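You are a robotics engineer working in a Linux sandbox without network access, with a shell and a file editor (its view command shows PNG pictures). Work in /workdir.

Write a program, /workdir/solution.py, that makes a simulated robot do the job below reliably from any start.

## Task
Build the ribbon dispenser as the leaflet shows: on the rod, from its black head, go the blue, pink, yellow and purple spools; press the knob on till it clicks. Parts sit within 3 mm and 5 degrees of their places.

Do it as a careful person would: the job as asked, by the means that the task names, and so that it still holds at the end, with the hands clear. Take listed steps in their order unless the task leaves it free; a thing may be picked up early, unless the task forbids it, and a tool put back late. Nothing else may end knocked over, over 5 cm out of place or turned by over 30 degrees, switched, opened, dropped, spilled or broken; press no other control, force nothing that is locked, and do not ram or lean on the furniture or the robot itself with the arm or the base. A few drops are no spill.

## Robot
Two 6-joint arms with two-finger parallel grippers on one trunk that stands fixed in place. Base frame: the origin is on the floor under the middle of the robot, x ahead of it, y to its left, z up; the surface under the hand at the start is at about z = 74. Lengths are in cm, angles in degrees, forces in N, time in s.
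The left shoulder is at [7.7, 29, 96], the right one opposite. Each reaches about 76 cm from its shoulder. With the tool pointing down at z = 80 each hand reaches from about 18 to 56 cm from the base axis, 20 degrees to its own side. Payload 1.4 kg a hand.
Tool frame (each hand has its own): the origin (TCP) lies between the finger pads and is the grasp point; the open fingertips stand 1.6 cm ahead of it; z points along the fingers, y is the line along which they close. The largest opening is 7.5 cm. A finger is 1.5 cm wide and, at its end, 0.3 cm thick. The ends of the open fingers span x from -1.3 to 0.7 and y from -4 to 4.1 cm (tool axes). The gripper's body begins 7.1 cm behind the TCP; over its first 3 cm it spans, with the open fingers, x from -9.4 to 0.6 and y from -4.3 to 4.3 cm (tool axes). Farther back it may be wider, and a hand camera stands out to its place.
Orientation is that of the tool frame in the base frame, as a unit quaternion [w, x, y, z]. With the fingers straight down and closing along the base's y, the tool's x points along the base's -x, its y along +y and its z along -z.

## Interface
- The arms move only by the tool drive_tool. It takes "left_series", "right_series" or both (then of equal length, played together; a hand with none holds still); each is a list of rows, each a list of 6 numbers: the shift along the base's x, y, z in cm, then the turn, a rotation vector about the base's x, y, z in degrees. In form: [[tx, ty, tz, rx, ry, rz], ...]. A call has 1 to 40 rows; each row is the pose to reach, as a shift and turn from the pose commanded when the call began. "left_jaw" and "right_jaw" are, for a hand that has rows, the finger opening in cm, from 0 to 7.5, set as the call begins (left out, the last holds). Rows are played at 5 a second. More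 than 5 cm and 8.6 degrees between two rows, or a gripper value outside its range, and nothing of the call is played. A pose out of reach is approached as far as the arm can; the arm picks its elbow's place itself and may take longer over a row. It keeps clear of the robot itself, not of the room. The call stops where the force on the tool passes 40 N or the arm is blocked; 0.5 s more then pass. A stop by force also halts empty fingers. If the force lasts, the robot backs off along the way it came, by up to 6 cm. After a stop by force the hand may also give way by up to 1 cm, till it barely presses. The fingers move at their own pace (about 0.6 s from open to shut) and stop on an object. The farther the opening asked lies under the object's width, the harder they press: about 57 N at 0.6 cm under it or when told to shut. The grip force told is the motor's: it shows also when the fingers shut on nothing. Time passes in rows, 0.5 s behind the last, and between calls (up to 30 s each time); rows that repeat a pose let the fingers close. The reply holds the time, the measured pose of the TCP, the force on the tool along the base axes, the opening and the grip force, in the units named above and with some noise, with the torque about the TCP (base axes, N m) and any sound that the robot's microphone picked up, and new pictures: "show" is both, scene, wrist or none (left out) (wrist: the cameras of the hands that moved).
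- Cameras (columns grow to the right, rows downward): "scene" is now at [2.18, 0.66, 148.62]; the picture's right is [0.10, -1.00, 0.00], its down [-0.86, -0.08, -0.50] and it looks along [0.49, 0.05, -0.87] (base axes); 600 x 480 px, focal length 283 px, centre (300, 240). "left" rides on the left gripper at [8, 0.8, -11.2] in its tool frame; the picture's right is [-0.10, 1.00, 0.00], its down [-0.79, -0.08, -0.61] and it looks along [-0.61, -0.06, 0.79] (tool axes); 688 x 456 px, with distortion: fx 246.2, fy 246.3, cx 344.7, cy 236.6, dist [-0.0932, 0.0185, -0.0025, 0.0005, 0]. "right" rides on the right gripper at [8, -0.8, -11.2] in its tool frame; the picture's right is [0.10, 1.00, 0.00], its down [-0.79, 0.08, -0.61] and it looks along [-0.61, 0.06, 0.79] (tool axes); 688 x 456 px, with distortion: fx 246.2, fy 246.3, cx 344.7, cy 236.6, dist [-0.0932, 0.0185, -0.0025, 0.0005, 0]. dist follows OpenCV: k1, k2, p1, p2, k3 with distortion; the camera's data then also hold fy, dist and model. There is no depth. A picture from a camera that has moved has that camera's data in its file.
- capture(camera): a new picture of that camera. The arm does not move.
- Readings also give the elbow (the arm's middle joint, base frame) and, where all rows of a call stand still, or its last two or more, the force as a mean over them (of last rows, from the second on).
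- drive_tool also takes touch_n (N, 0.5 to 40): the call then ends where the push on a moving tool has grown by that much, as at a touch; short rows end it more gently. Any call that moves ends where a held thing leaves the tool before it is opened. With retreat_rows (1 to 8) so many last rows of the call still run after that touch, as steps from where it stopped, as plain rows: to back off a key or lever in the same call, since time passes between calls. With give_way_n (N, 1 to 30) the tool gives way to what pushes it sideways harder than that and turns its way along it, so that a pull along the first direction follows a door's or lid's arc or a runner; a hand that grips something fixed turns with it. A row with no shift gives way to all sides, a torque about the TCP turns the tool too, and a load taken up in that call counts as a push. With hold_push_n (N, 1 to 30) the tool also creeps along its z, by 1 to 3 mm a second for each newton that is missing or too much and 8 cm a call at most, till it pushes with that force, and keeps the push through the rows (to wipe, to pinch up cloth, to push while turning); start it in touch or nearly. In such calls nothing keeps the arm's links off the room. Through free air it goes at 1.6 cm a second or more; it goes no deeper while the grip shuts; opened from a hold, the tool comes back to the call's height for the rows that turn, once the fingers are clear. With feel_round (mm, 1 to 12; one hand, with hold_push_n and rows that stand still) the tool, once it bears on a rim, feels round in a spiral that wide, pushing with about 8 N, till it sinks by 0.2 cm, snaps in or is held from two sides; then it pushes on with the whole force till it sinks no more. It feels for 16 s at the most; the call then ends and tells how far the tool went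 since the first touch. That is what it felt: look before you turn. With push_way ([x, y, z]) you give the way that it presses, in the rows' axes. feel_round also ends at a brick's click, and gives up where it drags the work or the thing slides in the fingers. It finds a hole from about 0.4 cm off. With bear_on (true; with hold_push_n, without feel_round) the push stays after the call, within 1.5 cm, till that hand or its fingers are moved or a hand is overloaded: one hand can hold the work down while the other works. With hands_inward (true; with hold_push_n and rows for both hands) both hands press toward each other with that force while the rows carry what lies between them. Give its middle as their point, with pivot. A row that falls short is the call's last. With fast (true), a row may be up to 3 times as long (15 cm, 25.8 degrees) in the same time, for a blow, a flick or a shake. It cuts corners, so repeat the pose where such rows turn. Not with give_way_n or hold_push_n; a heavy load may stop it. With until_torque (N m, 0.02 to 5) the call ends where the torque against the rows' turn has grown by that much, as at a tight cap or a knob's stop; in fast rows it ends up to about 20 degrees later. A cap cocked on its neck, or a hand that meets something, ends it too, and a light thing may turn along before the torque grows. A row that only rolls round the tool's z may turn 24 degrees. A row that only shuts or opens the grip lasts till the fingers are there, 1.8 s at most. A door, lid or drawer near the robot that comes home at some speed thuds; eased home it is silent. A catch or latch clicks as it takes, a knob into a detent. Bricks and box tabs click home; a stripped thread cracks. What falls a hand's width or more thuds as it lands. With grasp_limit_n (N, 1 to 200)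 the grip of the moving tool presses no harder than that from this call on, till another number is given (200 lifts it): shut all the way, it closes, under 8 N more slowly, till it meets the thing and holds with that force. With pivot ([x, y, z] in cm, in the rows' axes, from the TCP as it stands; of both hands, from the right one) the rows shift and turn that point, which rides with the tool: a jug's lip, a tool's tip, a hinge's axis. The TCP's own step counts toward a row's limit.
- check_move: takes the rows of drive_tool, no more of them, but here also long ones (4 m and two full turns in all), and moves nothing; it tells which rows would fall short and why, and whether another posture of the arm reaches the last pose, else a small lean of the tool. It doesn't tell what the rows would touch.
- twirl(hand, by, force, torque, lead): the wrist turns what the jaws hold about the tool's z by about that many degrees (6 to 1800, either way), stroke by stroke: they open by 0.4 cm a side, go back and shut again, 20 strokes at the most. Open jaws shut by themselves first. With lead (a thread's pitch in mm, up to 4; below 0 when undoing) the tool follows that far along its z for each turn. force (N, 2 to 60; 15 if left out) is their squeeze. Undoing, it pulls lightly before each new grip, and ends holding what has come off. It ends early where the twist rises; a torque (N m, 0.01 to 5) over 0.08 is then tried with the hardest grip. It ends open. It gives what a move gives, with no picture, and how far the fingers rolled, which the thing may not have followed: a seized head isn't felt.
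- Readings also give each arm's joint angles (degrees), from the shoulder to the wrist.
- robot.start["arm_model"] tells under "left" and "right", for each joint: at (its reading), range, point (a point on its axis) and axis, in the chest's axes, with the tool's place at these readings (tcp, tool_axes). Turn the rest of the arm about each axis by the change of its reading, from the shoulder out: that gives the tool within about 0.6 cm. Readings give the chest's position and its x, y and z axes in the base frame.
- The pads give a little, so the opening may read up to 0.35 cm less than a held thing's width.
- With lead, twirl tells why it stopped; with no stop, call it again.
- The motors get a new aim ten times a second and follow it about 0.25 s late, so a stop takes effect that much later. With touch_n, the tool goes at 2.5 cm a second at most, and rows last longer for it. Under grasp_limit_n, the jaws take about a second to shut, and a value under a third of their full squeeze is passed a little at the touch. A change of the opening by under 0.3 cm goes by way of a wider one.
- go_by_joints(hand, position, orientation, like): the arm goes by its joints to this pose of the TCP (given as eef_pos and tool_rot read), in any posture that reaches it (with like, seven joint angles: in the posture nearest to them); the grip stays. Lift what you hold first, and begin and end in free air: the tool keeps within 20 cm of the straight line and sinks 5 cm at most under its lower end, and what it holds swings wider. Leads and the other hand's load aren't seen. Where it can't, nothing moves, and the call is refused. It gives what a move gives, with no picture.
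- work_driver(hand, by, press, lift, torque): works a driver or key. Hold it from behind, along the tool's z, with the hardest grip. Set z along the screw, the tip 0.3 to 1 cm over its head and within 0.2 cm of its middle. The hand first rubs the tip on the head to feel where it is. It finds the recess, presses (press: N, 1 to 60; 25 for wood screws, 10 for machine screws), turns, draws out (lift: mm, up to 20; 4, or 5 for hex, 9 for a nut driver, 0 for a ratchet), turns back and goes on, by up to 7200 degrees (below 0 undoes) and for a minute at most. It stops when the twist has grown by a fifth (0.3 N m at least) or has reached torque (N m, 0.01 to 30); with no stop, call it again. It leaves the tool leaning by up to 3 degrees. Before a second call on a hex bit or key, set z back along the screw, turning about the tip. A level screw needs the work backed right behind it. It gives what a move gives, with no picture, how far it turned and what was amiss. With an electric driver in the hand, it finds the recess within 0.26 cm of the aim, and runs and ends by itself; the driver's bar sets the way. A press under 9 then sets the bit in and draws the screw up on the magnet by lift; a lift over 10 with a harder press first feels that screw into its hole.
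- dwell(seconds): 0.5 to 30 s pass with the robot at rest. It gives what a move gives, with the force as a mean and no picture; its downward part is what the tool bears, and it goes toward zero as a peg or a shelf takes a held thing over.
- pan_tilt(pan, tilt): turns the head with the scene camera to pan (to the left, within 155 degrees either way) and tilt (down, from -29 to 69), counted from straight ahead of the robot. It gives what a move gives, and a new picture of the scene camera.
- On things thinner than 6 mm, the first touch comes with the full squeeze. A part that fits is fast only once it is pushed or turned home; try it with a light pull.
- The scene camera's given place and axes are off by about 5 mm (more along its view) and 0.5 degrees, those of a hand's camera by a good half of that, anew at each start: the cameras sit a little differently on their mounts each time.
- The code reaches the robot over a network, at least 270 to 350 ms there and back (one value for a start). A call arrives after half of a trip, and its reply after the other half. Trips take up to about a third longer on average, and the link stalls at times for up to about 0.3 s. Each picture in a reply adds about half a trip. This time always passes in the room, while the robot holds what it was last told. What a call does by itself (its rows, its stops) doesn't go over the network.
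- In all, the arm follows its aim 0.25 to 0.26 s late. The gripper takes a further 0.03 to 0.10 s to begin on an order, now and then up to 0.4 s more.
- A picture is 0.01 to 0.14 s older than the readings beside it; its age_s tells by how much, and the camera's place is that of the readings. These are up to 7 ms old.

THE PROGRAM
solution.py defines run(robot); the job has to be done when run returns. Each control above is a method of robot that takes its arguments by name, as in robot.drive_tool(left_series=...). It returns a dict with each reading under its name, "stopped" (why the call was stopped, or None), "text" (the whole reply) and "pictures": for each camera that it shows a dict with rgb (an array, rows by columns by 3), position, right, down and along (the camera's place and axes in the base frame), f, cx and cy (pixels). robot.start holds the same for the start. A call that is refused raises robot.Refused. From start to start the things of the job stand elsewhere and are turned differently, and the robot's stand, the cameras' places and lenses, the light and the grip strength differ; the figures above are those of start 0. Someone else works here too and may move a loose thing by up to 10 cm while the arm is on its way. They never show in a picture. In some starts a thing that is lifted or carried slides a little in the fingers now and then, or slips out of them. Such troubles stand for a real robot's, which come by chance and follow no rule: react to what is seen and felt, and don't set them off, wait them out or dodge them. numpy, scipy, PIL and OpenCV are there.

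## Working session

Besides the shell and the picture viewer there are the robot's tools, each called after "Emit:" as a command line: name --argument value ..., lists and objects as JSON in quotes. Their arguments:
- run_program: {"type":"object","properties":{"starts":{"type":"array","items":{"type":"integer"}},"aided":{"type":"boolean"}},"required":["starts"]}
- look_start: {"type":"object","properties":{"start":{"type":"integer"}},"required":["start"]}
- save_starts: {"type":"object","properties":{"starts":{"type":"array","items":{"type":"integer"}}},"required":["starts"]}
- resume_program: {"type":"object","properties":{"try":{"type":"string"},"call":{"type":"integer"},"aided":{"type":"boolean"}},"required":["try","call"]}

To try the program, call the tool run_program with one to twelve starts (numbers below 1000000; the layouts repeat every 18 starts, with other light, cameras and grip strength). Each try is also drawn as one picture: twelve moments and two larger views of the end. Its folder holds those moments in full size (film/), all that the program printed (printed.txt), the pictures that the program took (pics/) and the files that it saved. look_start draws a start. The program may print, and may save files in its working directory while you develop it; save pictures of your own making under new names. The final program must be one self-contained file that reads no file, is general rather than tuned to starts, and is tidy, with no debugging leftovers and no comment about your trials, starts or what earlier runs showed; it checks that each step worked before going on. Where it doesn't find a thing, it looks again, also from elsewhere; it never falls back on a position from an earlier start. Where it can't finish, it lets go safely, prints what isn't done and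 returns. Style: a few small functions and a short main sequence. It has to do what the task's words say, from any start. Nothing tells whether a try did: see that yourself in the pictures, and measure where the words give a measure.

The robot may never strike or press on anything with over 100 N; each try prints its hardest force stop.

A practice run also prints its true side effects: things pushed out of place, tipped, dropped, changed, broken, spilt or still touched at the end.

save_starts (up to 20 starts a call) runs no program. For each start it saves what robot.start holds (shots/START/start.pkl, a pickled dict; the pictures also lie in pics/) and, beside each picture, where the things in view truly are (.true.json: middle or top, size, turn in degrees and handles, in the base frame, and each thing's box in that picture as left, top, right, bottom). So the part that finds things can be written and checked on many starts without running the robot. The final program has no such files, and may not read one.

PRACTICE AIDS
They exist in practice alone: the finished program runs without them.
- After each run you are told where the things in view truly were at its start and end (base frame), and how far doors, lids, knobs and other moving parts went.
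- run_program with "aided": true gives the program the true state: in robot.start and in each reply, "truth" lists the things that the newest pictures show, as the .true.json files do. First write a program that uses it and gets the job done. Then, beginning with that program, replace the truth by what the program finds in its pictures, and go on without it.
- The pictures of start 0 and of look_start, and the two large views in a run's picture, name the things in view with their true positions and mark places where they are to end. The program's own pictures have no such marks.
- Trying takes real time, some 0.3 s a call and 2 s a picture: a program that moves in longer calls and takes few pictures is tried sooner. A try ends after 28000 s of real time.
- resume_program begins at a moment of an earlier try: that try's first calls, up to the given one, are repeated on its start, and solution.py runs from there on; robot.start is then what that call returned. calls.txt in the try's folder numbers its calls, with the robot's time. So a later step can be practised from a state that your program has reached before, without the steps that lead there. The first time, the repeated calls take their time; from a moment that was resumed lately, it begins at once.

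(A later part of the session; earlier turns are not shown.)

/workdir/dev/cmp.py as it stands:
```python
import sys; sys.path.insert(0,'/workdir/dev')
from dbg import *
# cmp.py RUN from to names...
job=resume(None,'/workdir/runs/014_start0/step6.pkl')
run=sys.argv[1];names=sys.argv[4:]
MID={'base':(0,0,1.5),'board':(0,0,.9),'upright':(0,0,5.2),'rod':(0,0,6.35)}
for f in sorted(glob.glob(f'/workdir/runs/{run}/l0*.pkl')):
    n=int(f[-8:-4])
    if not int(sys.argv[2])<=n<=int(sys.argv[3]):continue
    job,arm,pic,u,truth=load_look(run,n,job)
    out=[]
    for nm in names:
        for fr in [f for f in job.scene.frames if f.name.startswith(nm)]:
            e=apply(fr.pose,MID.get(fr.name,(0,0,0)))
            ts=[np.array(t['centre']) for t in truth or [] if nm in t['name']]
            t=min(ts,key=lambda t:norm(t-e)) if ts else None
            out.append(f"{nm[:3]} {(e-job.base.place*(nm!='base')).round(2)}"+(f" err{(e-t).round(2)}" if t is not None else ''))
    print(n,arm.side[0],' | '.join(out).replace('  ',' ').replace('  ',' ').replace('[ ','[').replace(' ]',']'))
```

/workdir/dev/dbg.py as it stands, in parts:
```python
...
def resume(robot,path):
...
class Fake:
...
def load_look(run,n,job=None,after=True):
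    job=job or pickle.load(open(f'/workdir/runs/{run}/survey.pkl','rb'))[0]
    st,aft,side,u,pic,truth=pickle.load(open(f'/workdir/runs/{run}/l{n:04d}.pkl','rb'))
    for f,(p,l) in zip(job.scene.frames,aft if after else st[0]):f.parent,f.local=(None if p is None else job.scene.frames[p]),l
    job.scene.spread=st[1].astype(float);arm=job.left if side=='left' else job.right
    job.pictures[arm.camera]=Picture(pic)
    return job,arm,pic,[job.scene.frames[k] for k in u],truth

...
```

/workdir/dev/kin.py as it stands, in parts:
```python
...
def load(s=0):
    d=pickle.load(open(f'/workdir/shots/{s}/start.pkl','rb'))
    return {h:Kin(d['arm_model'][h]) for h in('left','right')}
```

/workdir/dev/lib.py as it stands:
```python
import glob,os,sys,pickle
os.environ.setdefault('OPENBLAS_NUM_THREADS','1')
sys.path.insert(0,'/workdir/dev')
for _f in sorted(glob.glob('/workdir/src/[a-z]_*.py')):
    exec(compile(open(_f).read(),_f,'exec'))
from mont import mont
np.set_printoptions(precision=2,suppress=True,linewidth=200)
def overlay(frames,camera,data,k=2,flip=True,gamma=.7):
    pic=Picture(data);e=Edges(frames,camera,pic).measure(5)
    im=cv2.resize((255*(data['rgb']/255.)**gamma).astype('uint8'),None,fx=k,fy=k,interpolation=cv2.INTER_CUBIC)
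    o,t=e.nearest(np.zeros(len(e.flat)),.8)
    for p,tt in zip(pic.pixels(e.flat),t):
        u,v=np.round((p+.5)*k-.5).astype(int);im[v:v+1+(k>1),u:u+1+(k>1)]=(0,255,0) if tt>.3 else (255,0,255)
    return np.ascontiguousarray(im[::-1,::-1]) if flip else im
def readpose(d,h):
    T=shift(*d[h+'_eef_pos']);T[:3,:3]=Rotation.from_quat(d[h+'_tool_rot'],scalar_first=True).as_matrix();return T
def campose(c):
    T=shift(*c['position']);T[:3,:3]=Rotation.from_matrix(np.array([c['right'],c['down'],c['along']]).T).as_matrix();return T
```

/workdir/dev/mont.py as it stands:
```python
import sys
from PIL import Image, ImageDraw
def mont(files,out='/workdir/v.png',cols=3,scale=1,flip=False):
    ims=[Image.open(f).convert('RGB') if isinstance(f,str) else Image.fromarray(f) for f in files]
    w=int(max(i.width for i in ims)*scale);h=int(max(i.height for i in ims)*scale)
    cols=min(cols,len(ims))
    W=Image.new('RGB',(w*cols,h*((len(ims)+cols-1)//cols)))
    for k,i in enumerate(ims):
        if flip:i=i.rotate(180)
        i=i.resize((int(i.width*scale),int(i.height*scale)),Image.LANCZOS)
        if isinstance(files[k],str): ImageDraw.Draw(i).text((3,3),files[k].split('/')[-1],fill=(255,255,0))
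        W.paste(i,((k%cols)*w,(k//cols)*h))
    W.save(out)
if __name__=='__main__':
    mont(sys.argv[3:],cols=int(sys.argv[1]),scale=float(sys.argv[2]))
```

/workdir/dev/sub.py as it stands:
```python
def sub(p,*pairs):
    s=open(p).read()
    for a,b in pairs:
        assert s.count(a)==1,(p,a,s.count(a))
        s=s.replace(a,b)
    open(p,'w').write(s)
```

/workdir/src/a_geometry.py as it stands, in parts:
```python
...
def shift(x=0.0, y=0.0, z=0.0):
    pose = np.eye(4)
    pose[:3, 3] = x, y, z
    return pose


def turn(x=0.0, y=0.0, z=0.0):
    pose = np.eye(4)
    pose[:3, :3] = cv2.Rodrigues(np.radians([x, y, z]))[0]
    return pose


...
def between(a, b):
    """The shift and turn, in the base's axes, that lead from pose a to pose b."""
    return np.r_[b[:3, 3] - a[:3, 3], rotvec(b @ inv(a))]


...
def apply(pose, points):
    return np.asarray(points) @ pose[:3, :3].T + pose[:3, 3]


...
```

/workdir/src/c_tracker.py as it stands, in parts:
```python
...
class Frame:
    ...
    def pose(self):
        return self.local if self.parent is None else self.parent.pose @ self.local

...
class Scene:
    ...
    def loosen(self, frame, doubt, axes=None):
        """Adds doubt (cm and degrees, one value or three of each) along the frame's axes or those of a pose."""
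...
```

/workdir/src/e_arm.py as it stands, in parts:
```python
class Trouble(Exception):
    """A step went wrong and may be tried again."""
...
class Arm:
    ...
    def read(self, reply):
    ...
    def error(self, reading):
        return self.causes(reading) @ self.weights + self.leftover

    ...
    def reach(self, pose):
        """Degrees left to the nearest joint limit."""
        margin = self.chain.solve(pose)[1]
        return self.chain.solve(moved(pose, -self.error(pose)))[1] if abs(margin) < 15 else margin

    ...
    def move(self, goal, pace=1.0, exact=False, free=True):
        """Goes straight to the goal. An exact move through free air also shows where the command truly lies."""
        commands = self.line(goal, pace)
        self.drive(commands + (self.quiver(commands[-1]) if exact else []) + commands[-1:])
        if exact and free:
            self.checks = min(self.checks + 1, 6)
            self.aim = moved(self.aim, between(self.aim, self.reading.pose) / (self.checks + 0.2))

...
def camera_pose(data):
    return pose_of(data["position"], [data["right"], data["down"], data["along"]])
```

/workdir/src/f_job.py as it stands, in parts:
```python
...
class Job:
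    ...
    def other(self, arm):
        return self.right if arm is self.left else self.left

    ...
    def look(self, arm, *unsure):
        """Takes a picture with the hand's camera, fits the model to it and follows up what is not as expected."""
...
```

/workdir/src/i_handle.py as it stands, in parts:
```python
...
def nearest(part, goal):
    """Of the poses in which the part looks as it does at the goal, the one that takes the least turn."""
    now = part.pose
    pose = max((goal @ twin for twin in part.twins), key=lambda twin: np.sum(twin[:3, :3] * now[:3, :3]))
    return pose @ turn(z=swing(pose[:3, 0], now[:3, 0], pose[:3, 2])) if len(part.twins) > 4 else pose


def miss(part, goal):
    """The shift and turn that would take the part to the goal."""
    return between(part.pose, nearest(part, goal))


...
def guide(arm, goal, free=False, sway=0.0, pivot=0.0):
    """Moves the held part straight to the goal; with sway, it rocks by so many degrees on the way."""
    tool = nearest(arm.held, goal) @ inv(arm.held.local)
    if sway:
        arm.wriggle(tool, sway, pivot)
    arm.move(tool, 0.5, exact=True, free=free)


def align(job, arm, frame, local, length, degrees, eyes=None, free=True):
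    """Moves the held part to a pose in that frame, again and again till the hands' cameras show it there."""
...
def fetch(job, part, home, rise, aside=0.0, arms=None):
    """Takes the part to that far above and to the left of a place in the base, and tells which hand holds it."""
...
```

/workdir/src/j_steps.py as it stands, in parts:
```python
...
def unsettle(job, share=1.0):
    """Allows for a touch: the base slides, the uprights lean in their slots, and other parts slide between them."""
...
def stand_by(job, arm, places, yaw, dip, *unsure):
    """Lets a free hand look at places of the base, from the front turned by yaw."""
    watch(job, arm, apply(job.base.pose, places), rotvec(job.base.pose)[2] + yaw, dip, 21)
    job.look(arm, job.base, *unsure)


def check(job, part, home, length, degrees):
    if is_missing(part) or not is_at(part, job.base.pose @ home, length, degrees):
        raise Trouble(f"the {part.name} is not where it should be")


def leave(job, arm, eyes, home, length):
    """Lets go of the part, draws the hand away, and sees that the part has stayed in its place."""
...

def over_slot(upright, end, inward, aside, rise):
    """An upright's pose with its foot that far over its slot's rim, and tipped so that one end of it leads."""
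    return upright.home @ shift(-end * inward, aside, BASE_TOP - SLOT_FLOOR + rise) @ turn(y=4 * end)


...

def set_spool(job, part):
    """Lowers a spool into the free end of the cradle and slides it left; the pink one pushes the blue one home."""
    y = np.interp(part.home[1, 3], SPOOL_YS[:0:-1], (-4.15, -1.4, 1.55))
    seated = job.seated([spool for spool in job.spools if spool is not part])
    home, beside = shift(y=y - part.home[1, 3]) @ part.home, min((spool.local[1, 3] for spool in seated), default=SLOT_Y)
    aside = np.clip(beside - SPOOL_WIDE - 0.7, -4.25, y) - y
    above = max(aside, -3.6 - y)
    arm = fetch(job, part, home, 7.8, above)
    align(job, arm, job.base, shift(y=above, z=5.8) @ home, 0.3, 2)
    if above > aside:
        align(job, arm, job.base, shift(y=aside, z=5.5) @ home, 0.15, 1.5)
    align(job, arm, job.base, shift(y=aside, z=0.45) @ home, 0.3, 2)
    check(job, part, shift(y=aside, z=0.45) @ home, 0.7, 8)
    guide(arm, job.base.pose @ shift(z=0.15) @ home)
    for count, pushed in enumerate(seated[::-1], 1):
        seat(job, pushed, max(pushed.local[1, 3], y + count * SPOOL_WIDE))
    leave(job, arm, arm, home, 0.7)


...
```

```bash
cd /workdir && dev/lg 030_start3 | grep -vE "look" | cut -c1-110
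```

```text
set_upright upright
pick upright 
 [13] l drive 28 t78 lag [-.05 -.02 -.05 .01 .4 -.17] w2.59 [0 1 0]
 [15] l drive 17 t83 lag [.06 .08 .07 -.07 -.16 .25] w2.59 [-1 0 -1]
 [17] l grip 2 t86 lag [.03 0 .02 .1 .01 .08] w.90 [0 1 0]
 [18] l drive 34 t94 lag [-.08 -.12 -.03 .24 .67 -.26] w.90 [-1 2 0]
watch right 
 [20] r drive 23 t103 lag [-.05 -.02 .04 -.42 .09 .25] w.50 [-1 0 1]
 [22] l drive 11 t107 lag [-.13 -.01 -.14 .17 .36 -.16] w.90 [2 -1 0]
 miss uprigh [.29 .12 .16 -.15 -.33 -.17]
 [25] l drive 10 t112 lag [-.02 -.08 .06 -.1 .12 -.16] w.90 [-2 1 -1]
 miss uprigh [.04 .11 -.15 .16 -.31 -.09]
 [28] l drive 12 t117 lag [-.13 .06 -.23 -.01 .14 -.03] w.90 [2 -2 0]
 miss uprigh [.19 -.1 .29 -.1 -.28 -.15]
 [31] l drive 10 t121 lag [.03 -.01 -.15 -.12 -.08 .08] w.90 [0 0 -1]
 miss uprigh [-.01 .01 .13 .12 -.03 -.17]
 [34] l drive 33 t130 lag [.04 -.02 .19 .17 -.19 .02] w.90 [1 0 0]
 [35] l drive 10 t133 lag [.01 .03 .22 .02 -.19 .09] w.90 [1 -2 0]
 [36] l drive 33 t141 lag [.23 -.1 .37 -.13 -.66 .17] w.90 [0 -1 4]
 [37] l drive 10 t144 lag [.2 -.12 .38 -.2 -.66 .03] w.90 [1 0 0]
 [38] l drive 33 t151 lag [.02 -.03 .51 .25 -.19 .16] w.90 [-4 1 4]
 [39] l drive 10 t154 lag [-.01 -.01 .51 .1 -.44 -.12] w.90 [-2 3 4]
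 [40] l drive 12 t157 lag [.16 -.06 .58 -.07 -.68 -.36] w.90 [0 -1 6]
 [41] l drive 12 t161 lag [.01 .07 -.13 .14 .17 .13] w.90 [2 -2 -1]
 miss uprigh [.09 -.12 .2 -.28 -.41 -.08]
 [44] l drive 10 t165 lag [-.03 -.01 0 .05 .05 .01] w.90 [2 -1 1]
 miss uprigh [-.04 -.01 -.11 .04 -.17 -.16]
 [47] l drive 33 t175 lag [.02 -.05 .08 .05 -.2 -.17] w.90 [1 -2 -1]
 [48] l drive 10 t178 lag [.03 0 .18 .02 .02 -.06] w.90 [0 -1 0]
 [49] l drive 33 t185 lag [.04 .24 .19 .78 -.1 .19] w.90 [-2 2 0]
 [50] l drive 10 t188 lag [.03 .21 .17 .5 -.09 .34] w.90 [-1 2 0]
 [51] l drive 33 t196 lag [-.26 .09 .21 .19 .74 .23] w.90 [0 0 1]
 [52] l drive 10 t198 lag [-.07 .17 .05 .12 .42 .81] w.90 [1 -2 2]
 [53] l drive 12 t202 lag [-.08 .09 -.07 -.04 .18 .47] w.90 [2 -2 0]
 [54] l drive 11 t205 lag [-.05 .14 .15 .06 .18 .5] w.90 [0 1 0]
 miss uprigh [-.08 -.14 -.19 -.07 -.61 -1.49]
 [56] l grip 2 t207 lag [-.01 -.02 .17 -.23 -.07 .28] w2.20 [0 0 1]
 [57] l drive 10 t210 lag [.11 -.06 -.14 .15 -.14 -.07] w2.20 [0 1 -1]
 miss uprigh [-.02 -.04 -.02 1.34 -.86 -1.87]
STEP 1 set_upright True call 58 t210 cpu11 peg-6.10 | False-6.1 base.0
set_upright upright
pick upright 
 [59] r drive 23 t217 lag [.11 -.03 -.11 .03 .11 -.13] w.50 [0 1 -1]
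 [60] l drive 24 t223 lag [.06 .02 .36 .12 -.24 .36] w2.59 [1 -1 1]
 [62] l drive 17 t228 lag [.15 -.02 .24 -.14 -.39 .02] w2.59 [-2 0 0]
 [64] l drive 10 t232 lag [-.14 .07 -.04 .06 .31 -.05] w2.59 [-1 0 0]
 [65] l grip 2 t234 lag [-.06 .04 -.05 -.07 .06 -.05] w.90 [1 0 1]
 [66] l drive 17 t238 lag [-.13 -.12 .21 -.13 -.03 -.49] w.90 [0 0 0]
watch right 
 [68] r drive 31 t248 lag [.09 -.19 .11 -.51 -.18 -.11] w.50 [0 -1 0]
 [70] l drive 11 t252 lag [.03 -.05 .04 .01 -.1 -.16] w.90 [-1 1 0]
 miss uprigh [-.03 .19 -.05 .13 .16 -.14]
 [73] l drive 13 t257 lag [-.11 0 -.15 .27 .35 .06] w.90 [1 -1 -1]
 miss uprigh [.16 -.12 .24 -.27 -.4 -.42]
 [76] l drive 10 t261 lag [.08 .05 .02 -.06 -.05 .26] w.90 [1 0 0]
 miss uprigh [-.04 -.03 -.08 .05 -.25 -.29]
 [79] l drive 33 t270 lag [.01 .03 .15 .21 -.33 -.02] w.90 [1 0 4]
 [80] l drive 10 t273 lag [.02 .04 .16 .11 -.45 -.15] w.90 [-1 1 0]
 [81] l drive 33 t281 lag [.05 -.1 .36 -.27 -.67 .04] w.90 [2 -1 5]
 [82] l drive 10 t284 lag [.08 -.12 .34 -.13 -.56 -.06] w.90 [-3 2 2]
 [83] l drive 33 t291 lag [-.22 .06 .51 -.02 .37 .07] w.90 [0 0 9]
 [84] l drive 10 t294 lag [-.14 .08 .51 -.12 .13 -.06] w.90 [-1 1 7]
 [85] l drive 12 t297 lag [-.04 -.01 .57 -.04 -.27 -.14] w.90 [-1 1 8]
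 [86] l drive 12 t301 lag [-.08 .04 -.01 .1 .01 -.03] w.90 [2 -2 0]
 miss uprigh [.06 -.05 .05 -.07 .21 -.35]
 [89] l drive 33 t310 lag [.11 -.04 .02 0 -.22 .1] w.90 [1 -1 1]
 [90] l drive 10 t313 lag [-.02 -.04 -.05 -.36 -.21 .17] w.90 [2 -2 2]
 [91] l drive 33 t320 lag [.02 .24 .13 .72 -.11 -.15] w.90 [1 1 1]
 [92] l drive 10 t323 lag [0 .2 .12 .49 -.22 -.18] w.90 [0 0 2]
 [93] l drive 33 t330 lag [-.31 .16 .23 .36 .82 .15] w.90 [2 -1 6]
 [94] l drive 10 t333 lag [-.33 .13 .24 .24 .6 .14] w.90 [2 0 7]
 [95] l drive 12 t337 lag [-.2 .16 .53 .11 .07 -.2] w.90 [0 0 9]
 [96] l drive 12 t340 lag [.09 .06 .07 .01 -.1 -.01] w.90 [-2 1 -1]
 miss uprigh [.02 -.02 -.15 -.11 -.28 -.09]
 [99] l drive 33 t349 lag [0 .12 .18 .58 -.29 -.08] w.90 [1 0 4]
 [100] l drive 10 t352 lag [.03 .13 .17 .34 -.18 0] w.90 [1 0 4]
 [101] l drive 33 t359 lag [.07 -.23 .36 -.47 -.39 .01] w.90 [-2 1 3]
 [102] l drive 10 t362 lag [.16 -.15 .38 -.44 -.52 -.22] w.90 [-1 1 3]
 [103] l drive 33 t370 lag [-.22 .07 .56 .02 .28 -.04] w.90 [0 0 10]
 [104] l drive 10 t373 lag [-.18 .02 .53 -.07 .17 -.28] w.90 [-2 1 6]
 [105] l drive 12 t376 lag [-.06 -.07 .57 -.02 -.24 -.25] w.90 [0 1 11]
set_upright: the upright does not go into its slot
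GAVE UP
```

```bash
cd /workdir && cat > /tmp/e.py <<'E'
import sys;sys.path.insert(0,'dev')
s=open('src/j_steps.py').read()
a,b=s.index('def over_slot'),s.index('def set_spool')
s=s[:a]+'''def dip_in(job, arm, side):
    """Sweeps a corner of the upright's foot across its slot, then along it till the whole foot drops in."""
    part = arm.held
    rim = part.home @ shift(z=BASE_TOP - SLOT_FLOOR)
    end = 1 if arm.reach(job.base.pose @ rim @ shift(0.35) @ turn(y=4) @ inv(part.local)) > 2 else -1
    tipped = turn(-3 * side, 4 * end)
    align(job, arm, job.base, rim @ shift(-0.5 * end, -0.3 * side, 0.6) @ tipped, 0.15, 0.8, [arm, job.other(arm)])
    for x, y, z, sway in ((-0.5, -0.3, 0, 0), (-0.5, 0.65, -0.1, 0.6), (0.35, 0.15, -0.12, 0.6)):
        guide(arm, job.base.pose @ rim @ shift(x * end, y * side, z) @ tipped, sway=sway, pivot=UPRIGHT_TOP)
    guide(arm, job.base.pose @ rim @ shift(0.25 * end, 0, -0.7), sway=0.6, pivot=UPRIGHT_TOP)
    unsettle(job)
    return miss(part, job.base.pose @ rim)[2] > 0.38


def set_upright(job, part):
    arm = fetch(job, part, part.home, 3.5)
    helper = job.other(arm)
    stand_by(job, helper, apply(part.home, [(x, -0.6 * arm.sign, 2.5) for x in (-2.5, 0, 2.5)]), 60 * arm.sign, 35, part)
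    align(job, arm, job.base, shift(z=2.7) @ part.home, 0.35, 1.5, [arm, helper])
    if not any(dip_in(job, arm, side) for side in (1, -1, 1)):
        raise Trouble("the upright does not go into its slot")
    job.look(helper, job.base, arm.tool)
    guide(arm, job.base.pose @ shift(z=0.1) @ part.home)
    job.scene.loosen(part, ((0.15, 0.02, 0.15), (0.2, 2, 0.2)), arm.tool.pose)
    job.look(helper, arm.tool, part)
    check(job, part, part.home, 0.6, 6)
    leave(job, arm, helper, part.home, 0.35)


'''+s[b:]
open('src/j_steps.py','w').write(s)
E
python3 /tmp/e.py
```

```text
(no output)
```

Emit:
resume_program --try "027_start3" --call 12 --aided true

```text
start 3: the program ran to its end; ended at 361 s after 101 calls; force stops 0; side effects: rd upright0 is still touched; picture: runs/031_start3/film.png
truly, at the start (base frame, cm): dispenser upright middle [50.0, 16.5, 80.0], turned -90.0 degrees; dispenser upright middle [50.0, 22.5, 80.0], turned -90.0 degrees; blue ribbon spool middle [51.0, -25.0, 75.9], turned -90.0 degrees; pink ribbon spool middle [42.5, -16.0, 75.9], turned -90.0 degrees; yellow ribbon spool middle [51.0, -16.0, 75.9], turned -90.0 degrees; purple ribbon spool middle [42.5, -25.0, 75.9], turned -90.0 degrees; steel spool rod middle [40.7, 23.1, 76.6], turned 0.0 degrees; dispenser handle middle [40.5, 2.0, 75.2], turned -90.0 degrees; red rod knob middle [31.1, 5.0, 74.9], turned 178.0 degrees; red napkin middle [41.4, -49.5, 75.7], its own corners [[47.9, -39.8, 74.5], [43.7, -46.4, 74.0], [33.7, -59.0, 74.1], [45.9, -48.3, 77.8]], 28% lying open; ribbon project board middle [46.5, 0.0, 75.5], turned -90.0 degrees; dispenser base middle [50.0, 0.0, 76.1], turned -90.0 degrees; folded cream t-shirt middle [62.3, -49.3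, 77.1], turned -89.0 degrees; folded cream t-shirt middle [61.6, -48.8, 75.0], turned -91.0 degrees
truly, at the end (base frame, cm): dispenser upright middle [50.4, 6.0, 81.1], turned -91.0 degrees; dispenser upright middle [49.8, -6.1, 80.6], turned -90.0 degrees; blue ribbon spool middle [50.9, -25.0, 75.9], turned -90.0 degrees; pink ribbon spool middle [42.4, -16.0, 75.9], turned -90.0 degrees; yellow ribbon spool middle [50.9, -16.0, 75.9], turned -90.0 degrees; purple ribbon spool middle [42.4, -25.0, 75.9], turned -90.0 degrees; steel spool rod middle [40.6, 23.1, 76.6], turned 0.0 degrees; dispenser handle middle [40.4, 2.0, 75.2], turned -90.0 degrees; red rod knob middle [31.1, 5.0, 74.9], turned 178.0 degrees; dispenser base middle [49.8, 0.0, 76.1], turned -90.0 degrees; ribbon project board middle [46.4, 0.0, 75.5], turned -90.0 degrees; dispenser leaflet middle [74.9, -10.5, 87.3], turned -83.0 degrees
```

```bash
cd /workdir && dev/lg 031_start3 | grep -E -A1 "drive 33|STEP|:" | grep -v "^--"| cut -c1-110
```

```text
 [29] l drive 33 t123 lag [.02 -.37 .09 -.76 -.37 .25] w.90 [2 -3 2]
 [30] l drive 10 t126 lag [.05 -.35 .09 -1.02 -.15 .28] w.90 [0 -2 3]
 [31] l drive 33 t134 lag [-.48 .06 -.02 -.16 .94 .28] w.90 [-1 1 3]
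 [32] l drive 10 t137 lag [-.43 .06 -.03 -.23 1.08 .13] w.90 [-2 1 1]
 [33] l drive 33 t144 lag [-.07 -.02 .41 -.07 -.15 .16] w.90 [0 0 4]
 [34] l drive 10 t147 lag [.09 .03 .1 -.12 -.65 .63] w.90 [2 -2 2]
STEP 1 set_upright True call 40 t156 cpu7 peg-6.10 | False-6.1 base.0
set_upright upright
 [67] l drive 33 t225 lag [.53 -.55 .83 -1.55 -1.43 .07] w.90 [0 -1 17]
 [68] l drive 12 t229 lag [.47 -.44 .6 -1.32 -1.09 .09] w.90 [-2 1 22]
 [69] l drive 33 t236 lag [-.07 -.16 .62 -.6 -.29 -.09] w.90 [-2 2 24]
 [70] l drive 10 t239 lag [.09 -.14 .69 -.6 -.29 -.09] w.90 [-1 2 23]
 [71] l drive 33 t247 lag [.33 .02 .93 -.1 -.9 -.13] w.90 [-1 0 28]
 [72] l drive 10 t250 lag [.36 -.01 .91 .11 -1.48 .01] w.90 [-2 1 26]
 [86] l drive 33 t280 lag [.48 .22 .46 1.02 -1.38 -.32] w.90 [0 -1 29]
 [87] l drive 10 t283 lag [.49 .27 .5 .99 -1.51 -.1] w.90 [1 0 28]
 [88] l drive 33 t290 lag [-.11 .03 .54 .24 -.12 -.14] w.90 [2 -2 30]
 [89] l drive 10 t293 lag [-.13 .02 .52 .15 -.11 -.38] w.90 [-1 0 30]
 [90] l drive 33 t301 lag [-.13 -.02 .83 .18 .53 -.55] w.90 [1 0 33]
 [91] l drive 10 t304 lag [-.11 0 .83 -.05 .64 -.58] w.90 [0 0 33]
 [105] l drive 33 t333 lag [.4 -.48 .59 -1.27 -1.01 -.31] w.90 [3 1 32]
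 [106] l drive 10 t336 lag [.04 -.35 -.01 -1.31 .26 .24] w.90 [5 0 24]
 [107] l drive 33 t343 lag [-.15 -.1 -.38 -.56 .83 .77] w.90 [8 -1 20]
 [108] l drive 10 t346 lag [-.11 -.08 -.46 -.56 .59 .77] w.90 [5 -1 19]
 [109] l drive 33 t353 lag [.45 .03 -.32 -.18 -.34 .65] w.90 [7 0 18]
 [110] l drive 10 t356 lag [.42 .01 -.33 .02 -.69 .79] w.90 [7 0 16]
set_upright: the upright is not where it should be
GAVE UP
```

```bash
cd /workdir && dev/lg 031_start3 | sed -n '/\[52\]/,/\[85\]/p' | grep -v "look r" | cut -c1-120
```

```text
 [52] look l [-.05 -.1 .01 -.14 -.16 -.18] boar 261/.73 base 286/.64 upri 78/.58
 miss uprigh [.03 .13 -.04 .04 .02 -.19]
 [54] l drive 13 t200 lag [.13 .01 .31 -.18 -.55 -.06] w.90 [1 -1 6]
 [55] look l [.03 -.06 .09 .06 -.14 .03] boar 266/.73 base 282/.63 upri 77/.51
 miss uprigh [-.25 .01 -.38 .05 .66 -.29]
 [57] l drive 10 t204 lag [.21 .05 .33 -.48 -.44 .12] w.90 [-3 1 4]
 [58] look l [.02 0 .06 .01 -.07 .01] boar 267/.72 base 281/.64 upri 75/.50
 miss uprigh [-.29 -.01 -.38 .42 .51 -.32]
 [60] l drive 10 t209 lag [.21 -.08 .34 -.26 -.41 -.01] w.90 [1 0 9]
 [61] look l [.07 .11 .04 .04 -.06 .09] boar 268/.71 base 282/.64 upri 74/.52
 miss uprigh [-.33 -.01 -.37 .18 .41 -.24]
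 [63] l drive 10 t213 lag [.26 -.01 .35 -.14 -.88 -.09] w.90 [1 1 9]
 [64] look l [.04 .04 .01 -.07 .05 .03] boar 266/.72 base 284/.63 upri 74/.52
 miss uprigh [-.4 -.01 -.35 .18 .96 -.09]
 [66] l drive 11 t218 lag [.26 -.02 .78 -.27 -1.08 -.15] w.90 [0 0 16]
 [67] l drive 33 t225 lag [.53 -.55 .83 -1.55 -1.43 .07] w.90 [0 -1 17]
 [68] l drive 12 t229 lag [.47 -.44 .6 -1.32 -1.09 .09] w.90 [-2 1 22]
 [69] l drive 33 t236 lag [-.07 -.16 .62 -.6 -.29 -.09] w.90 [-2 2 24]
 [70] l drive 10 t239 lag [.09 -.14 .69 -.6 -.29 -.09] w.90 [-1 2 23]
 [71] l drive 33 t247 lag [.33 .02 .93 -.1 -.9 -.13] w.90 [-1 0 28]
 [72] l drive 10 t250 lag [.36 -.01 .91 .11 -1.48 .01] w.90 [-2 1 26]
 [73] l drive 13 t253 lag [1.11 -.25 .12 -.38 -2.65 .45] w.90 [0 -1 16]
 [74] look l [.09 -.25 .17 -.33 -.59 -.11] boar 273/.72 base 290/.64 upri 73/.41
 miss uprigh [-1.29 .55 -.28 .68 1.18 -.74]
 [76] l drive 12 t258 lag [.82 -.45 .19 -.84 -2.47 .1] w.90 [2 1 17]
 [77] look l [.18 0 .08 -.05 -.22 .14] boar 267/.71 base 288/.63 upri 71/.44
 miss uprigh [-1.17 .54 -.31 .83 1.61 -.51]
 [79] l drive 12 t263 lag [.71 -.36 .13 -.65 -1.41 .2] w.90 [0 -1 20]
 [80] look l [.2 -.05 .2 -.16 -.37 .03] boar 266/.73 base 288/.64 upri 71/.43
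 miss uprigh [-1.09 .52 -.31 .82 1.75 -.33]
 [82] l drive 11 t267 lag [.8 -.23 .25 -.57 -1.92 .23] w.90 [2 -2 24]
 [83] look l [.01 -.16 .08 -.16 -.15 -.18] boar 265/.74 base 287/.65 upri 72/.42
 miss uprigh [-1.03 .48 -.3 .76 2.09 -.16]
 [85] l drive 11 t272 lag [.57 -.27 .38 -.63 -1.83 .05] w.90 [2 -2 27]
```

```bash
cd /workdir && dev/lg 031_start3 | sed -n '/\[25\]/,/STEP 1/p' | cut -c1-120; python3 dev/cmp.py 031_start3 26 40 base | cut -c1-200;python3 dev/cmp.py 031_start3 26 40 upright | cut -c1-60; python3 dev/zoom.py 031_start3 80 27:b:0,-6.1,4 35:b:0,-6.1,4 37:b:0,-6.1,4
```

```text
 [25] l drive 13 t111 lag [.05 -.02 -.11 -.13 -.04 .07] w.90 [-2 1 -1]
 [26] look l [-.05 -.04 -.02 -.03 -.05 -.01] boar 194/.71 base 315/.80 upri 62/.51
 [27] look r [-.03 -.01 .01 -.12 0 -.03] boar 168/.68 base 185/.69 left 0/.00 upri 106/.46
 miss uprigh [-.01 .07 .13 .12 .1 -.45]
 [28] l drive 11 t116 lag [0 -.03 .15 -.23 -.37 .06] w.90 [0 -1 3]
 [29] l drive 33 t123 lag [.02 -.37 .09 -.76 -.37 .25] w.90 [2 -3 2]
 [30] l drive 10 t126 lag [.05 -.35 .09 -1.02 -.15 .28] w.90 [0 -2 3]
 [31] l drive 33 t134 lag [-.48 .06 -.02 -.16 .94 .28] w.90 [-1 1 3]
 [32] l drive 10 t137 lag [-.43 .06 -.03 -.23 1.08 .13] w.90 [-2 1 1]
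 [33] l drive 33 t144 lag [-.07 -.02 .41 -.07 -.15 .16] w.90 [0 0 4]
 [34] l drive 10 t147 lag [.09 .03 .1 -.12 -.65 .63] w.90 [2 -2 2]
 [35] look r [-.08 .02 .02 .03 0 .02] boar 169/.69 base 193/.69 base 193/.69 left 0/.00
 [36] l drive 11 t151 lag [.08 .08 .02 -.19 -.31 .75] w.90 [0 0 0]
 [37] look r [-.03 -.01 .01 0 0 -.02] boar 170/.69 base 192/.68 left 0/.00 upri 75/.58
 miss uprigh [-.05 -.16 -.09 -.07 -2.32 -.98]
 [38] l grip 2 t154 lag [0 .05 -.01 -.15 -.09 .64] w2.20 [0 0 0]
 [39] l drive 10 t156 lag [.08 .02 -.37 .15 .15 -.07] w2.20 [0 0 0]
 [40] look r [-.03 0 .01 0 .01 -.01] boar 169/.68 base 189/.68 base 189/.68 upri 126/.58
 miss uprigh [0 -.03 -.04 1.14 -.78 -1.56]
STEP 1 set_upright True call 40 t156 cpu7 peg-6.10 | False-6.1 base.0
26 l bas [50.29 0.51 76.09] err[0.29 0.51 -0.01]
27 r bas [50.28 0.51 76.09] err[0.28 0.51 -0.01]
35 r bas [50.27 0.57 76.09] err[0.27 0.57 -0.01]
37 r bas [50.27 0.56 76.09] err[0.27 0.56 -0.01]
40 r bas [50.28 0.57 76.09] err[0.28 0.57 -0.01]
26 l upr [-0.18 -6.18 7.86] err[0.31 0.52 0.04] | upr [-0. 1
27 r upr [-0.16 -6.17 7.86] err[0.22 0.54 0.05] | upr [0.03 
35 r upr [0.15 -6.05 6.77] err[0.12 0.61 0.06] | upr [0.05 1
37 r upr [0.23 -5.94 6.09] err[0.31 0.72 -0.02] | upr [0.06 
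40 r upr [0.03 -5.97 6.04] err[0.31 0.7 0.03] | upr [0.07 16
```

View /workdir/v.png

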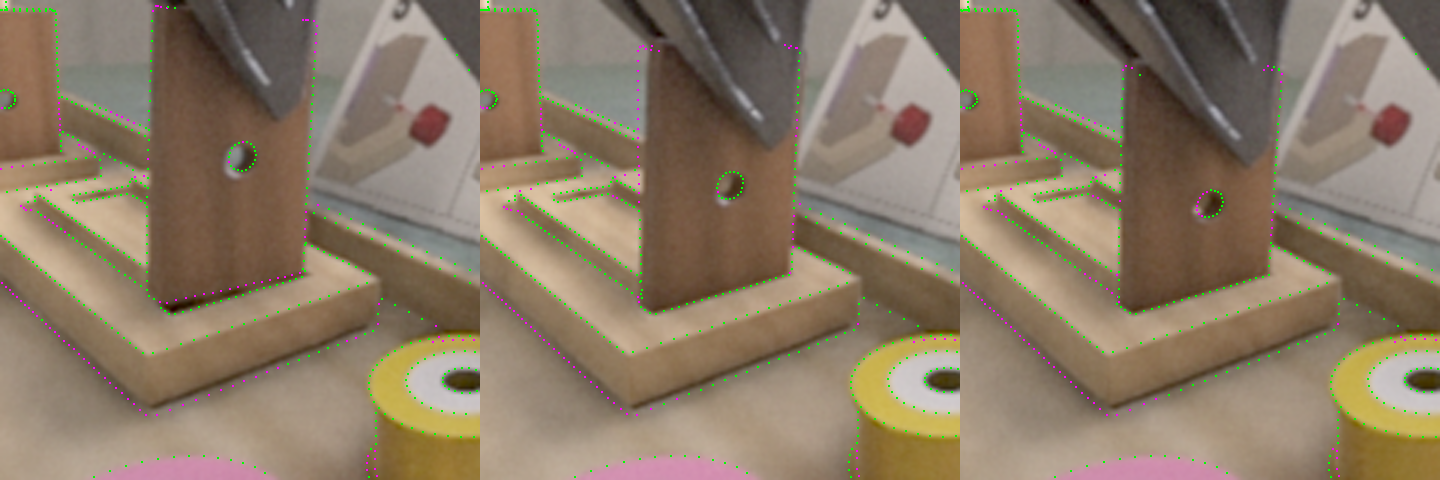

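```bash
cd /workdir && cat > /tmp/e.py <<'E'
import sys;sys.path.insert(0,'dev')
from sub import sub
sub('src/j_steps.py',('def dip_in(job, arm, side):','def dip_in(job, arm, depth):'),
('across its slot, then','inward into its slot, then'),
('''    part = arm.held
    rim =''','''    part, side = arm.held, -np.sign(arm.held.home[1, 3])
    rim ='''),
('((-0.5, -0.3, 0, 0), (-0.5, 0.65, -0.1, 0.6), (0.35, 0.15, -0.12, 0.6))','((-0.5, -0.3, 0, 0), (-0.5, 0.65, -depth, 0.6), (0.35, 0.15, 0.03 - depth, 0.6))'),
('dip_in(job, arm, side) for side in (1, -1, 1)','dip_in(job, arm, depth) for depth in (0.08, 0.22, -0.05)'),
('''    job.look(helper, job.base, arm.tool)
    guide(arm, job.base.pose @ shift(z=0.1) @ part.home)
    job.scene.loosen(part, ((0.15, 0.02, 0.15), (0.2, 2, 0.2)), arm.tool.pose)
    job.look(helper, arm.tool, part)
''','''    align(job, arm, job.base, shift(z=0.1) @ part.home, 0.4, 4, [helper], free=False)
'''),
('''    unsettle(job)
    return miss(part''','''    unsettle(job)
    job.scene.loosen(part, ((0.05, 0.02, 0.05), (0.2, 2.5, 0.2)), arm.tool.pose)
    job.look(job.other(arm), job.base, part)
    return miss(part'''))
sub('src/e_arm.py',('        if exact and free:','        if exact and free and norm(self.force) < 3.6:'))
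E
python3 /tmp/e.py; dev/go "'027_start2',0,stop=3,troubles=1"
```

```text
(no output)
```

Emit:
resume_program --try "027_start2" --call 13 --aided true

```text
start 2: the program ran to its end; ended at 161 s after 23 calls; force stops 0; side effects: none; picture: runs/032_start2/film.png
truly, at the start (base frame, cm): dispenser upright middle [50.0, 6.5, 80.0], turned -90.0 degrees; dispenser upright middle [50.0, 12.5, 80.0], turned -90.0 degrees; blue ribbon spool middle [51.0, -35.0, 75.9], turned -90.0 degrees; pink ribbon spool middle [42.5, -26.0, 75.9], turned -90.0 degrees; yellow ribbon spool middle [51.0, -26.0, 75.9], turned -90.0 degrees; purple ribbon spool middle [42.5, -35.0, 75.9], turned -90.0 degrees; steel spool rod middle [40.7, 13.1, 76.6], turned 0.0 degrees; dispenser handle middle [40.5, -8.0, 75.2], turned -90.0 degrees; red rod knob middle [40.5, -20.0, 75.5], turned -90.0 degrees; dispenser base middle [50.0, -10.0, 76.1], turned -90.0 degrees; ribbon project board middle [46.5, -10.0, 75.5], turned -90.0 degrees
truly, at the end (base frame, cm): dispenser upright middle [50.0, 6.5, 80.0], turned -90.0 degrees; dispenser upright middle [50.0, 11.6, 80.0], turned -90.0 degrees; blue ribbon spool middle [51.0, -35.0, 75.9], turned -90.0 degrees; yellow ribbon spool middle [51.0, -26.0, 75.9], turned -90.0 degrees; purple ribbon spool middle [42.5, -35.0, 75.9], turned -90.0 degrees; steel spool rod middle [40.7, 13.1, 76.6], turned 0.0 degrees; dispenser handle middle [40.5, -8.0, 75.2], turned -90.0 degrees; ribbon project board middle [46.5, -10.0, 75.5], turned -90.0 degrees; dispenser base middle [50.0, -10.0, 76.1], turned -90.0 degrees; dispenser leaflet middle [70.0, -1.2, 87.3], turned -86.0 degrees
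```

```bash
cd /workdir && dev/lg 032_start2 | grep -E "drive 33|STEP|^set.*:|miss" | grep -v "^--"| cut -c1-110
```

```text
set_upright: the fingers missed the upright
set_upright: the upright is no longer where it was
```

```bash
cd /workdir && dev/lg 032_start2 | cut -c1-150; python3 dev/cmp.py 027_start2 3 17 base | cut -c1-200; dev/lg 027_start2 1 55 | grep look
```

```text
set_upright upright
pick upright 
 [15] r drive 49 t88 lag [-.16 -.03 .23 .12 .22 .08] w2.65 [-2 -2 0]
 [16] look r [-1.22 -.76 -1.82 -1.44 .45 .4] boar 202/.71 base 184/.81 upri 70/.53
 [17] drive_tool ['right hand out of reach, approached as far as the arm can: row 6 (row 6: the arm is stretched; short by .3 cm and 1.0 degrees)']
 [18] drive_tool ['right hand out of reach, approached as far as the arm can: row 2 (row 2: the arm is stretched; short by .5 cm and 1.0 degrees)']
 [19] drive_tool ['right hand out of reach, approached as far as the arm can: row 2 (row 2: the arm is stretched; short by .3 cm and 1.0 degrees)']
 [20] r drive 14 t95 lag [-.69 -.91 -1.19 -2.13 1.97 .81] w2.65 [0 0 -1]
 [21] look r [1.06 .95 1.08 .77 -.6 -.37] boar 195/.66 base 132/.72 upri 55/.67
 [22] r drive 10 t99 lag [.51 1.97 1.18 5.77 -1.88 .03] w2.67 [-2 0 0]
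 [23] r grip 2 t100 lag [-.4 -1.3 -.64 -3.6 1.2 -.21] w2.65 [-2 -2 0]
set_upright: the fingers missed the upright
recover 
 [24] l grip 2 t102 lag [.08 .06 .09 .15 .09 .38] w1.55 [1 1 0]
 [25] l drive 2 t103 lag [.05 .08 .05 .14 -.02 .36] w1.55 [0 0 0]
 [26] r grip 2 t104 lag [.15 0 .2 .06 -.14 .16] w3.65 [-1 -1 0]
 [27] r drive 10 t107 lag [-.04 -.26 -.1 -.98 .11 -.04] w3.65 [2 2 0]
 [29] r drive 47 t119 lag [.32 -.33 .06 -1.11 -.41 .21] w3.65 [0 0 1]
set_upright upright
find upright
spot camera upright
 True .14 [3.89 22.32 .2 .19 .3 -.54]
watch left 
 [31] l drive 29 t138 lag [-.28 -.04 .02 .18 .4 -.21] w.70 [-2 1 1]
 [32] look l [-.05 0 .13 -.01 .21 -.15] boar 212/.68 base 355/.79
spot camera upright
 True .18 [3.15 22.41 .19 .73 -.08 -2.69]
pick upright 
 [33] l drive 29 t148 lag [.06 .14 0 .55 -.02 .37] w.70 [1 0 0]
 [35] r drive 49 t161 lag [.32 -.02 .5 -.03 -.53 .24] w2.65 [-2 -2 0]
 FOLLOW upright 92 .13 .54 [-.09 1.4 .29 9.25 3.52 1.07]
spot camera upright
 True .54 [4 17.51 .22 -.52 .46 -.55]
 FOLLOW upright 114 .22 .58 [.87 .91 -.02 -.57 .55 .91]
 [36] look r [-1.56 -.27 -2.41 -3.14 3.3 -1.24] boar 223/.52 base 261/.57 upri 93/.57
set_upright: the upright is no longer where it was
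GAVE UP
5 l bas [50.49 -10.12 76.1] err[0.49 -0.12 -0.]
7 l bas [50.4 -10.15 76.08] err[0.4 -0.15 -0.02]
10 r bas [50.46 -10.1 76.08] err[0.46 -0.1 -0.02]
12 r bas [50.38 -10.12 76.08] err[0.38 -0.12 -0.02]
16 r bas [50.36 -10.13 76.09] err[0.36 -0.13 -0.01]
 [5] look l [.22 .32 .08 -.5 .87 1.56] boar 240/.58 base 176/.81
 [7] look l [-.16 -.22 .15 -.24 -.49 -.09] boar 316/.64 base 297/.79
 [10] look r [-.36 -.37 .63 3.66 -2.61 -4.29] boar 215/.68 base 166/.82
 [12] look r [.04 .35 -.09 .27 -1.5 -.57] boar 319/.74 base 298/.81
```

```bash
cd /workdir && cat > /tmp/t.py <<'E'
import sys;sys.path.insert(0,'dev')
from dbg import *
job=resume(None,'runs/027_start2/step0.pkl')
for run,ns in (('027_start2',(10,12,16)),('032_start2',(16,21,36))):
  for n in ns:
    job,a,pic,u,truth=load_look(run,n,job)
    print(n,a.side[0],a.chain.nearest(a.reading.pose).round(0),'err',between(a.reading.pose,a.tool.pose),'pred',a.error(a.reading.pose))
print(a.weights)
E
python3 /tmp/t.py
```

```text
10 r [ -6.   2. 121.  40.  67. -46.] err [-0.36 -0.37  0.63  3.66 -2.61 -4.29] pred [-0.35 -0.35  0.56  3.89 -3.14 -4.66]
12 r [  5.  15. 111.  42.  93.   4.] err [-0.09  0.19  0.35  4.37 -4.71 -5.27] pred [-0.09  0.19  0.35  4.37 -4.71 -5.27]
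16 r [ 50.  74.  23.  51. 125.  31.] err [-1.43 -0.09 -0.14  7.85 -1.69 -2.83] pred [-0.34  0.7   1.44  8.97 -1.9  -3.11]
16 r [ 50.  73.  24.  51. 125.  31.] err [-1.57 -0.07 -0.39  7.51 -1.45 -2.75] pred [-0.35  0.7   1.44  8.96 -1.89 -3.14]
21 r [ 50.  79.  22.  49. 125.  32.] err [-0.47  0.91  0.64  8.24 -2.19 -3.21] pred [-0.22  0.81  1.42  8.91 -2.04 -3.26]
36 r [ 50.  71.  25.  52. 127.  35.] err [-2.05  0.61 -1.75  5.08  0.87 -4.46] pred [-0.33  0.68  1.42  9.01 -2.06 -3.08]
[-0.62 -0.51 -0.31 -1.59 -1.76  3.25  0.    0.64  0.08  0.02 -0.15  0.    0.81  0.26  0.29 -1.44 -0.73 -0.81  0.53 -0.36 -0.01]
```

```bash
cd /workdir && python3 dev/mont.py 2 0.55 runs/032_start2/o0016_right.jpg runs/032_start2/o0021_right.jpg runs/032_start2/o0036_right.jpg runs/027_start2/o0012_right.jpg
```

```text
(no output)
```

View /workdir/v.png

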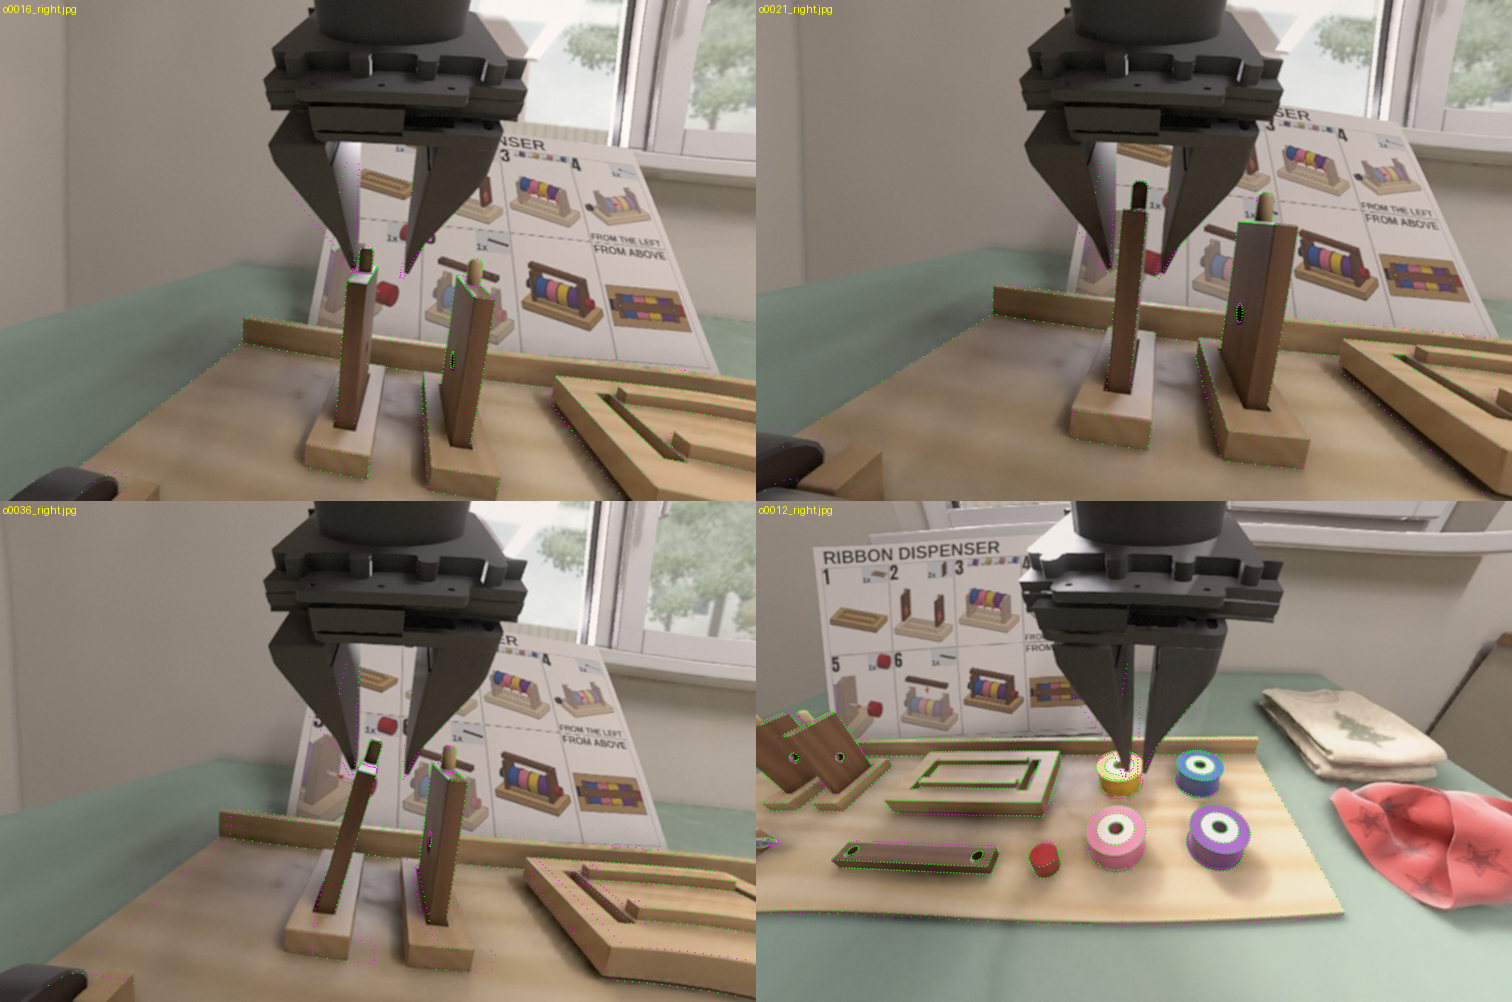

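```bash
cd /workdir && cat > /tmp/t.py <<'E'
import sys;sys.path.insert(0,'dev')
from dbg import *
job=resume(None,'runs/027_start2/step0.pkl')
j0=Job(Fake(pickle.load(open('shots/2/start.pkl','rb'))))
for run,ns in (('027_start2',range(60)),('032_start2',(16,21,36))):
  for n in ns:
    if not os.path.exists(f'runs/{run}/l{n:04d}.pkl'):continue
    job,a,pic,u,truth=load_look(run,n,job)
    m=(j0.left if a is job.left else j0.right).camera.local
    if n<50:print(n,a.side[0],a.chain.nearest(a.reading.pose).round(0).astype(int),'err',between(a.reading.pose,a.tool.pose).round(1),'mount',between(m,a.camera.local)[:3],'age %.2f'%pic['age_s'],between(camera_pose(pic),a.reading.pose@m)[:3])
E
python3 /tmp/t.py | tr -s ' '
```

```text
5 l [ 33 23 106 25 82 -10] err [ 0.2 0.3 0.1 -0.5 0.9 1.6] mount [-0.03 -0.1 0.16] age 0.09 [-0.06 0.09 -0.06]
7 l [34 25 95 46 99 36] err [ 0.1 0.1 0.2 -0.7 0. 1.6] mount [-0.08 -0.11 0.27] age 0.08 [-0.01 -0.01 -0.02]
10 r [ -6 2 121 40 67 -46] err [-0.4 -0.4 0.6 3.7 -2.6 -4.3] mount [-0.07 0.09 -0.15] age 0.10 [ 0.01 -0. -0.02]
12 r [ 5 15 111 42 93 4] err [-0.1 0.2 0.4 4.4 -4.7 -5.3] mount [-0.07 0.09 -0.15] age 0.11 [-0.03 0. -0.04]
16 r [ 50 74 23 51 125 31] err [-1.4 -0.1 -0.1 7.9 -1.7 -2.8] mount [-0.02 0.07 -0.23] age 0.09 [ 0.06 -0.01 -0.14]
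31 l [ 6 41 85 44 31 -79] err [ 0.3 0.4 -0.1 0.1 2.1 0.8] mount [-0.01 -0.11 0.19] age 0.08 [ 0.02 0.11 -0.04]
33 l [ 6 45 89 34 30 -79] err [ 0.2 0.3 -0.1 0.1 2.2 0.7] mount [-0.01 -0.11 0.19] age 0.09 [ 0.08 0.14 -0.08]
36 l [ 37 60 56 18 46 -36] err [ 0.1 0.2 -0.4 0.6 2.4 0.6] mount [-0.02 -0.11 0.19] age 0.09 [-0. 0.13 -0.11]
38 r [ -3 23 111 29 57 -57] err [-0.6 -0.7 0.8 3.5 -1.3 -4.1] mount [-0.02 0.07 -0.22] age 0.08 [ 0.01 0.03 -0.04]
40 l [ 37 61 56 17 47 -36] err [ 0.1 0.3 -0.5 0.5 2.3 0.8] mount [-0.01 -0.11 0.19] age 0.08 [ 0.07 0.12 -0.08]
41 r [ -3 23 111 29 57 -57] err [-0.6 -0.7 0.8 3.5 -1.3 -4. ] mount [-0.02 0.08 -0.22] age 0.09 [ 0.01 0.03 -0.03]
43 l [ 37 62 57 15 47 -36] err [ 0.1 0.3 -0.5 0.5 2.3 0.8] mount [-0.01 -0.11 0.19] age 0.10 [ 0.05 0.12 -0.09]
44 r [ -3 23 111 29 56 -57] err [-0.6 -0.7 0.7 3.5 -1.3 -4.1] mount [-0.02 0.08 -0.23] age 0.08 [ 0.02 0.02 -0.03]
46 l [ 37 62 54 18 47 -37] err [-0. 0.2 -0.5 0.4 2.3 0.7] mount [-0.01 -0.1 0.19] age 0.09 [ 0. 0.16 -0.06]
47 r [ -3 23 111 29 56 -57] err [-0.6 -0.7 0.7 3.5 -1.4 -4. ] mount [-0.02 0.08 -0.23] age 0.10 [ 0.02 0.02 -0.03]
49 l [ 37 63 55 18 47 -37] err [-0.1 0.2 -0.5 0.5 2.3 0.7] mount [-0.01 -0.1 0.19] age 0.09 [ 0.05 0.14 -0.07]
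16 r [ 50 73 24 51 125 31] err [-1.6 -0.1 -0.4 7.5 -1.4 -2.8] mount [-0.03 0.07 -0.21] age 0.07 [ 0.02 0.02 -0.03]
21 r [ 50 79 22 49 125 32] err [-0.5 0.9 0.6 8.2 -2.2 -3.2] mount [-0.01 0.05 -0.22] age 0.08 [ 0.05 -0. -0.06]
36 r [ 50 71 25 52 127 35] err [-2. 0.6 -1.7 5.1 0.9 -4.5] mount [ 0.04 0. -0.29] age 0.08 [0.14 0.11 0.32]
```

```bash
cd /workdir && python3 dev/zoom.py 027_start2 80 10:t:0,0,-2 12:t:0,0,-2 16:t:0,0,-2 38:t:0,0,-2 31:t:0,0,-2 7:t:0,0,-2
```

```text
(no output)
```

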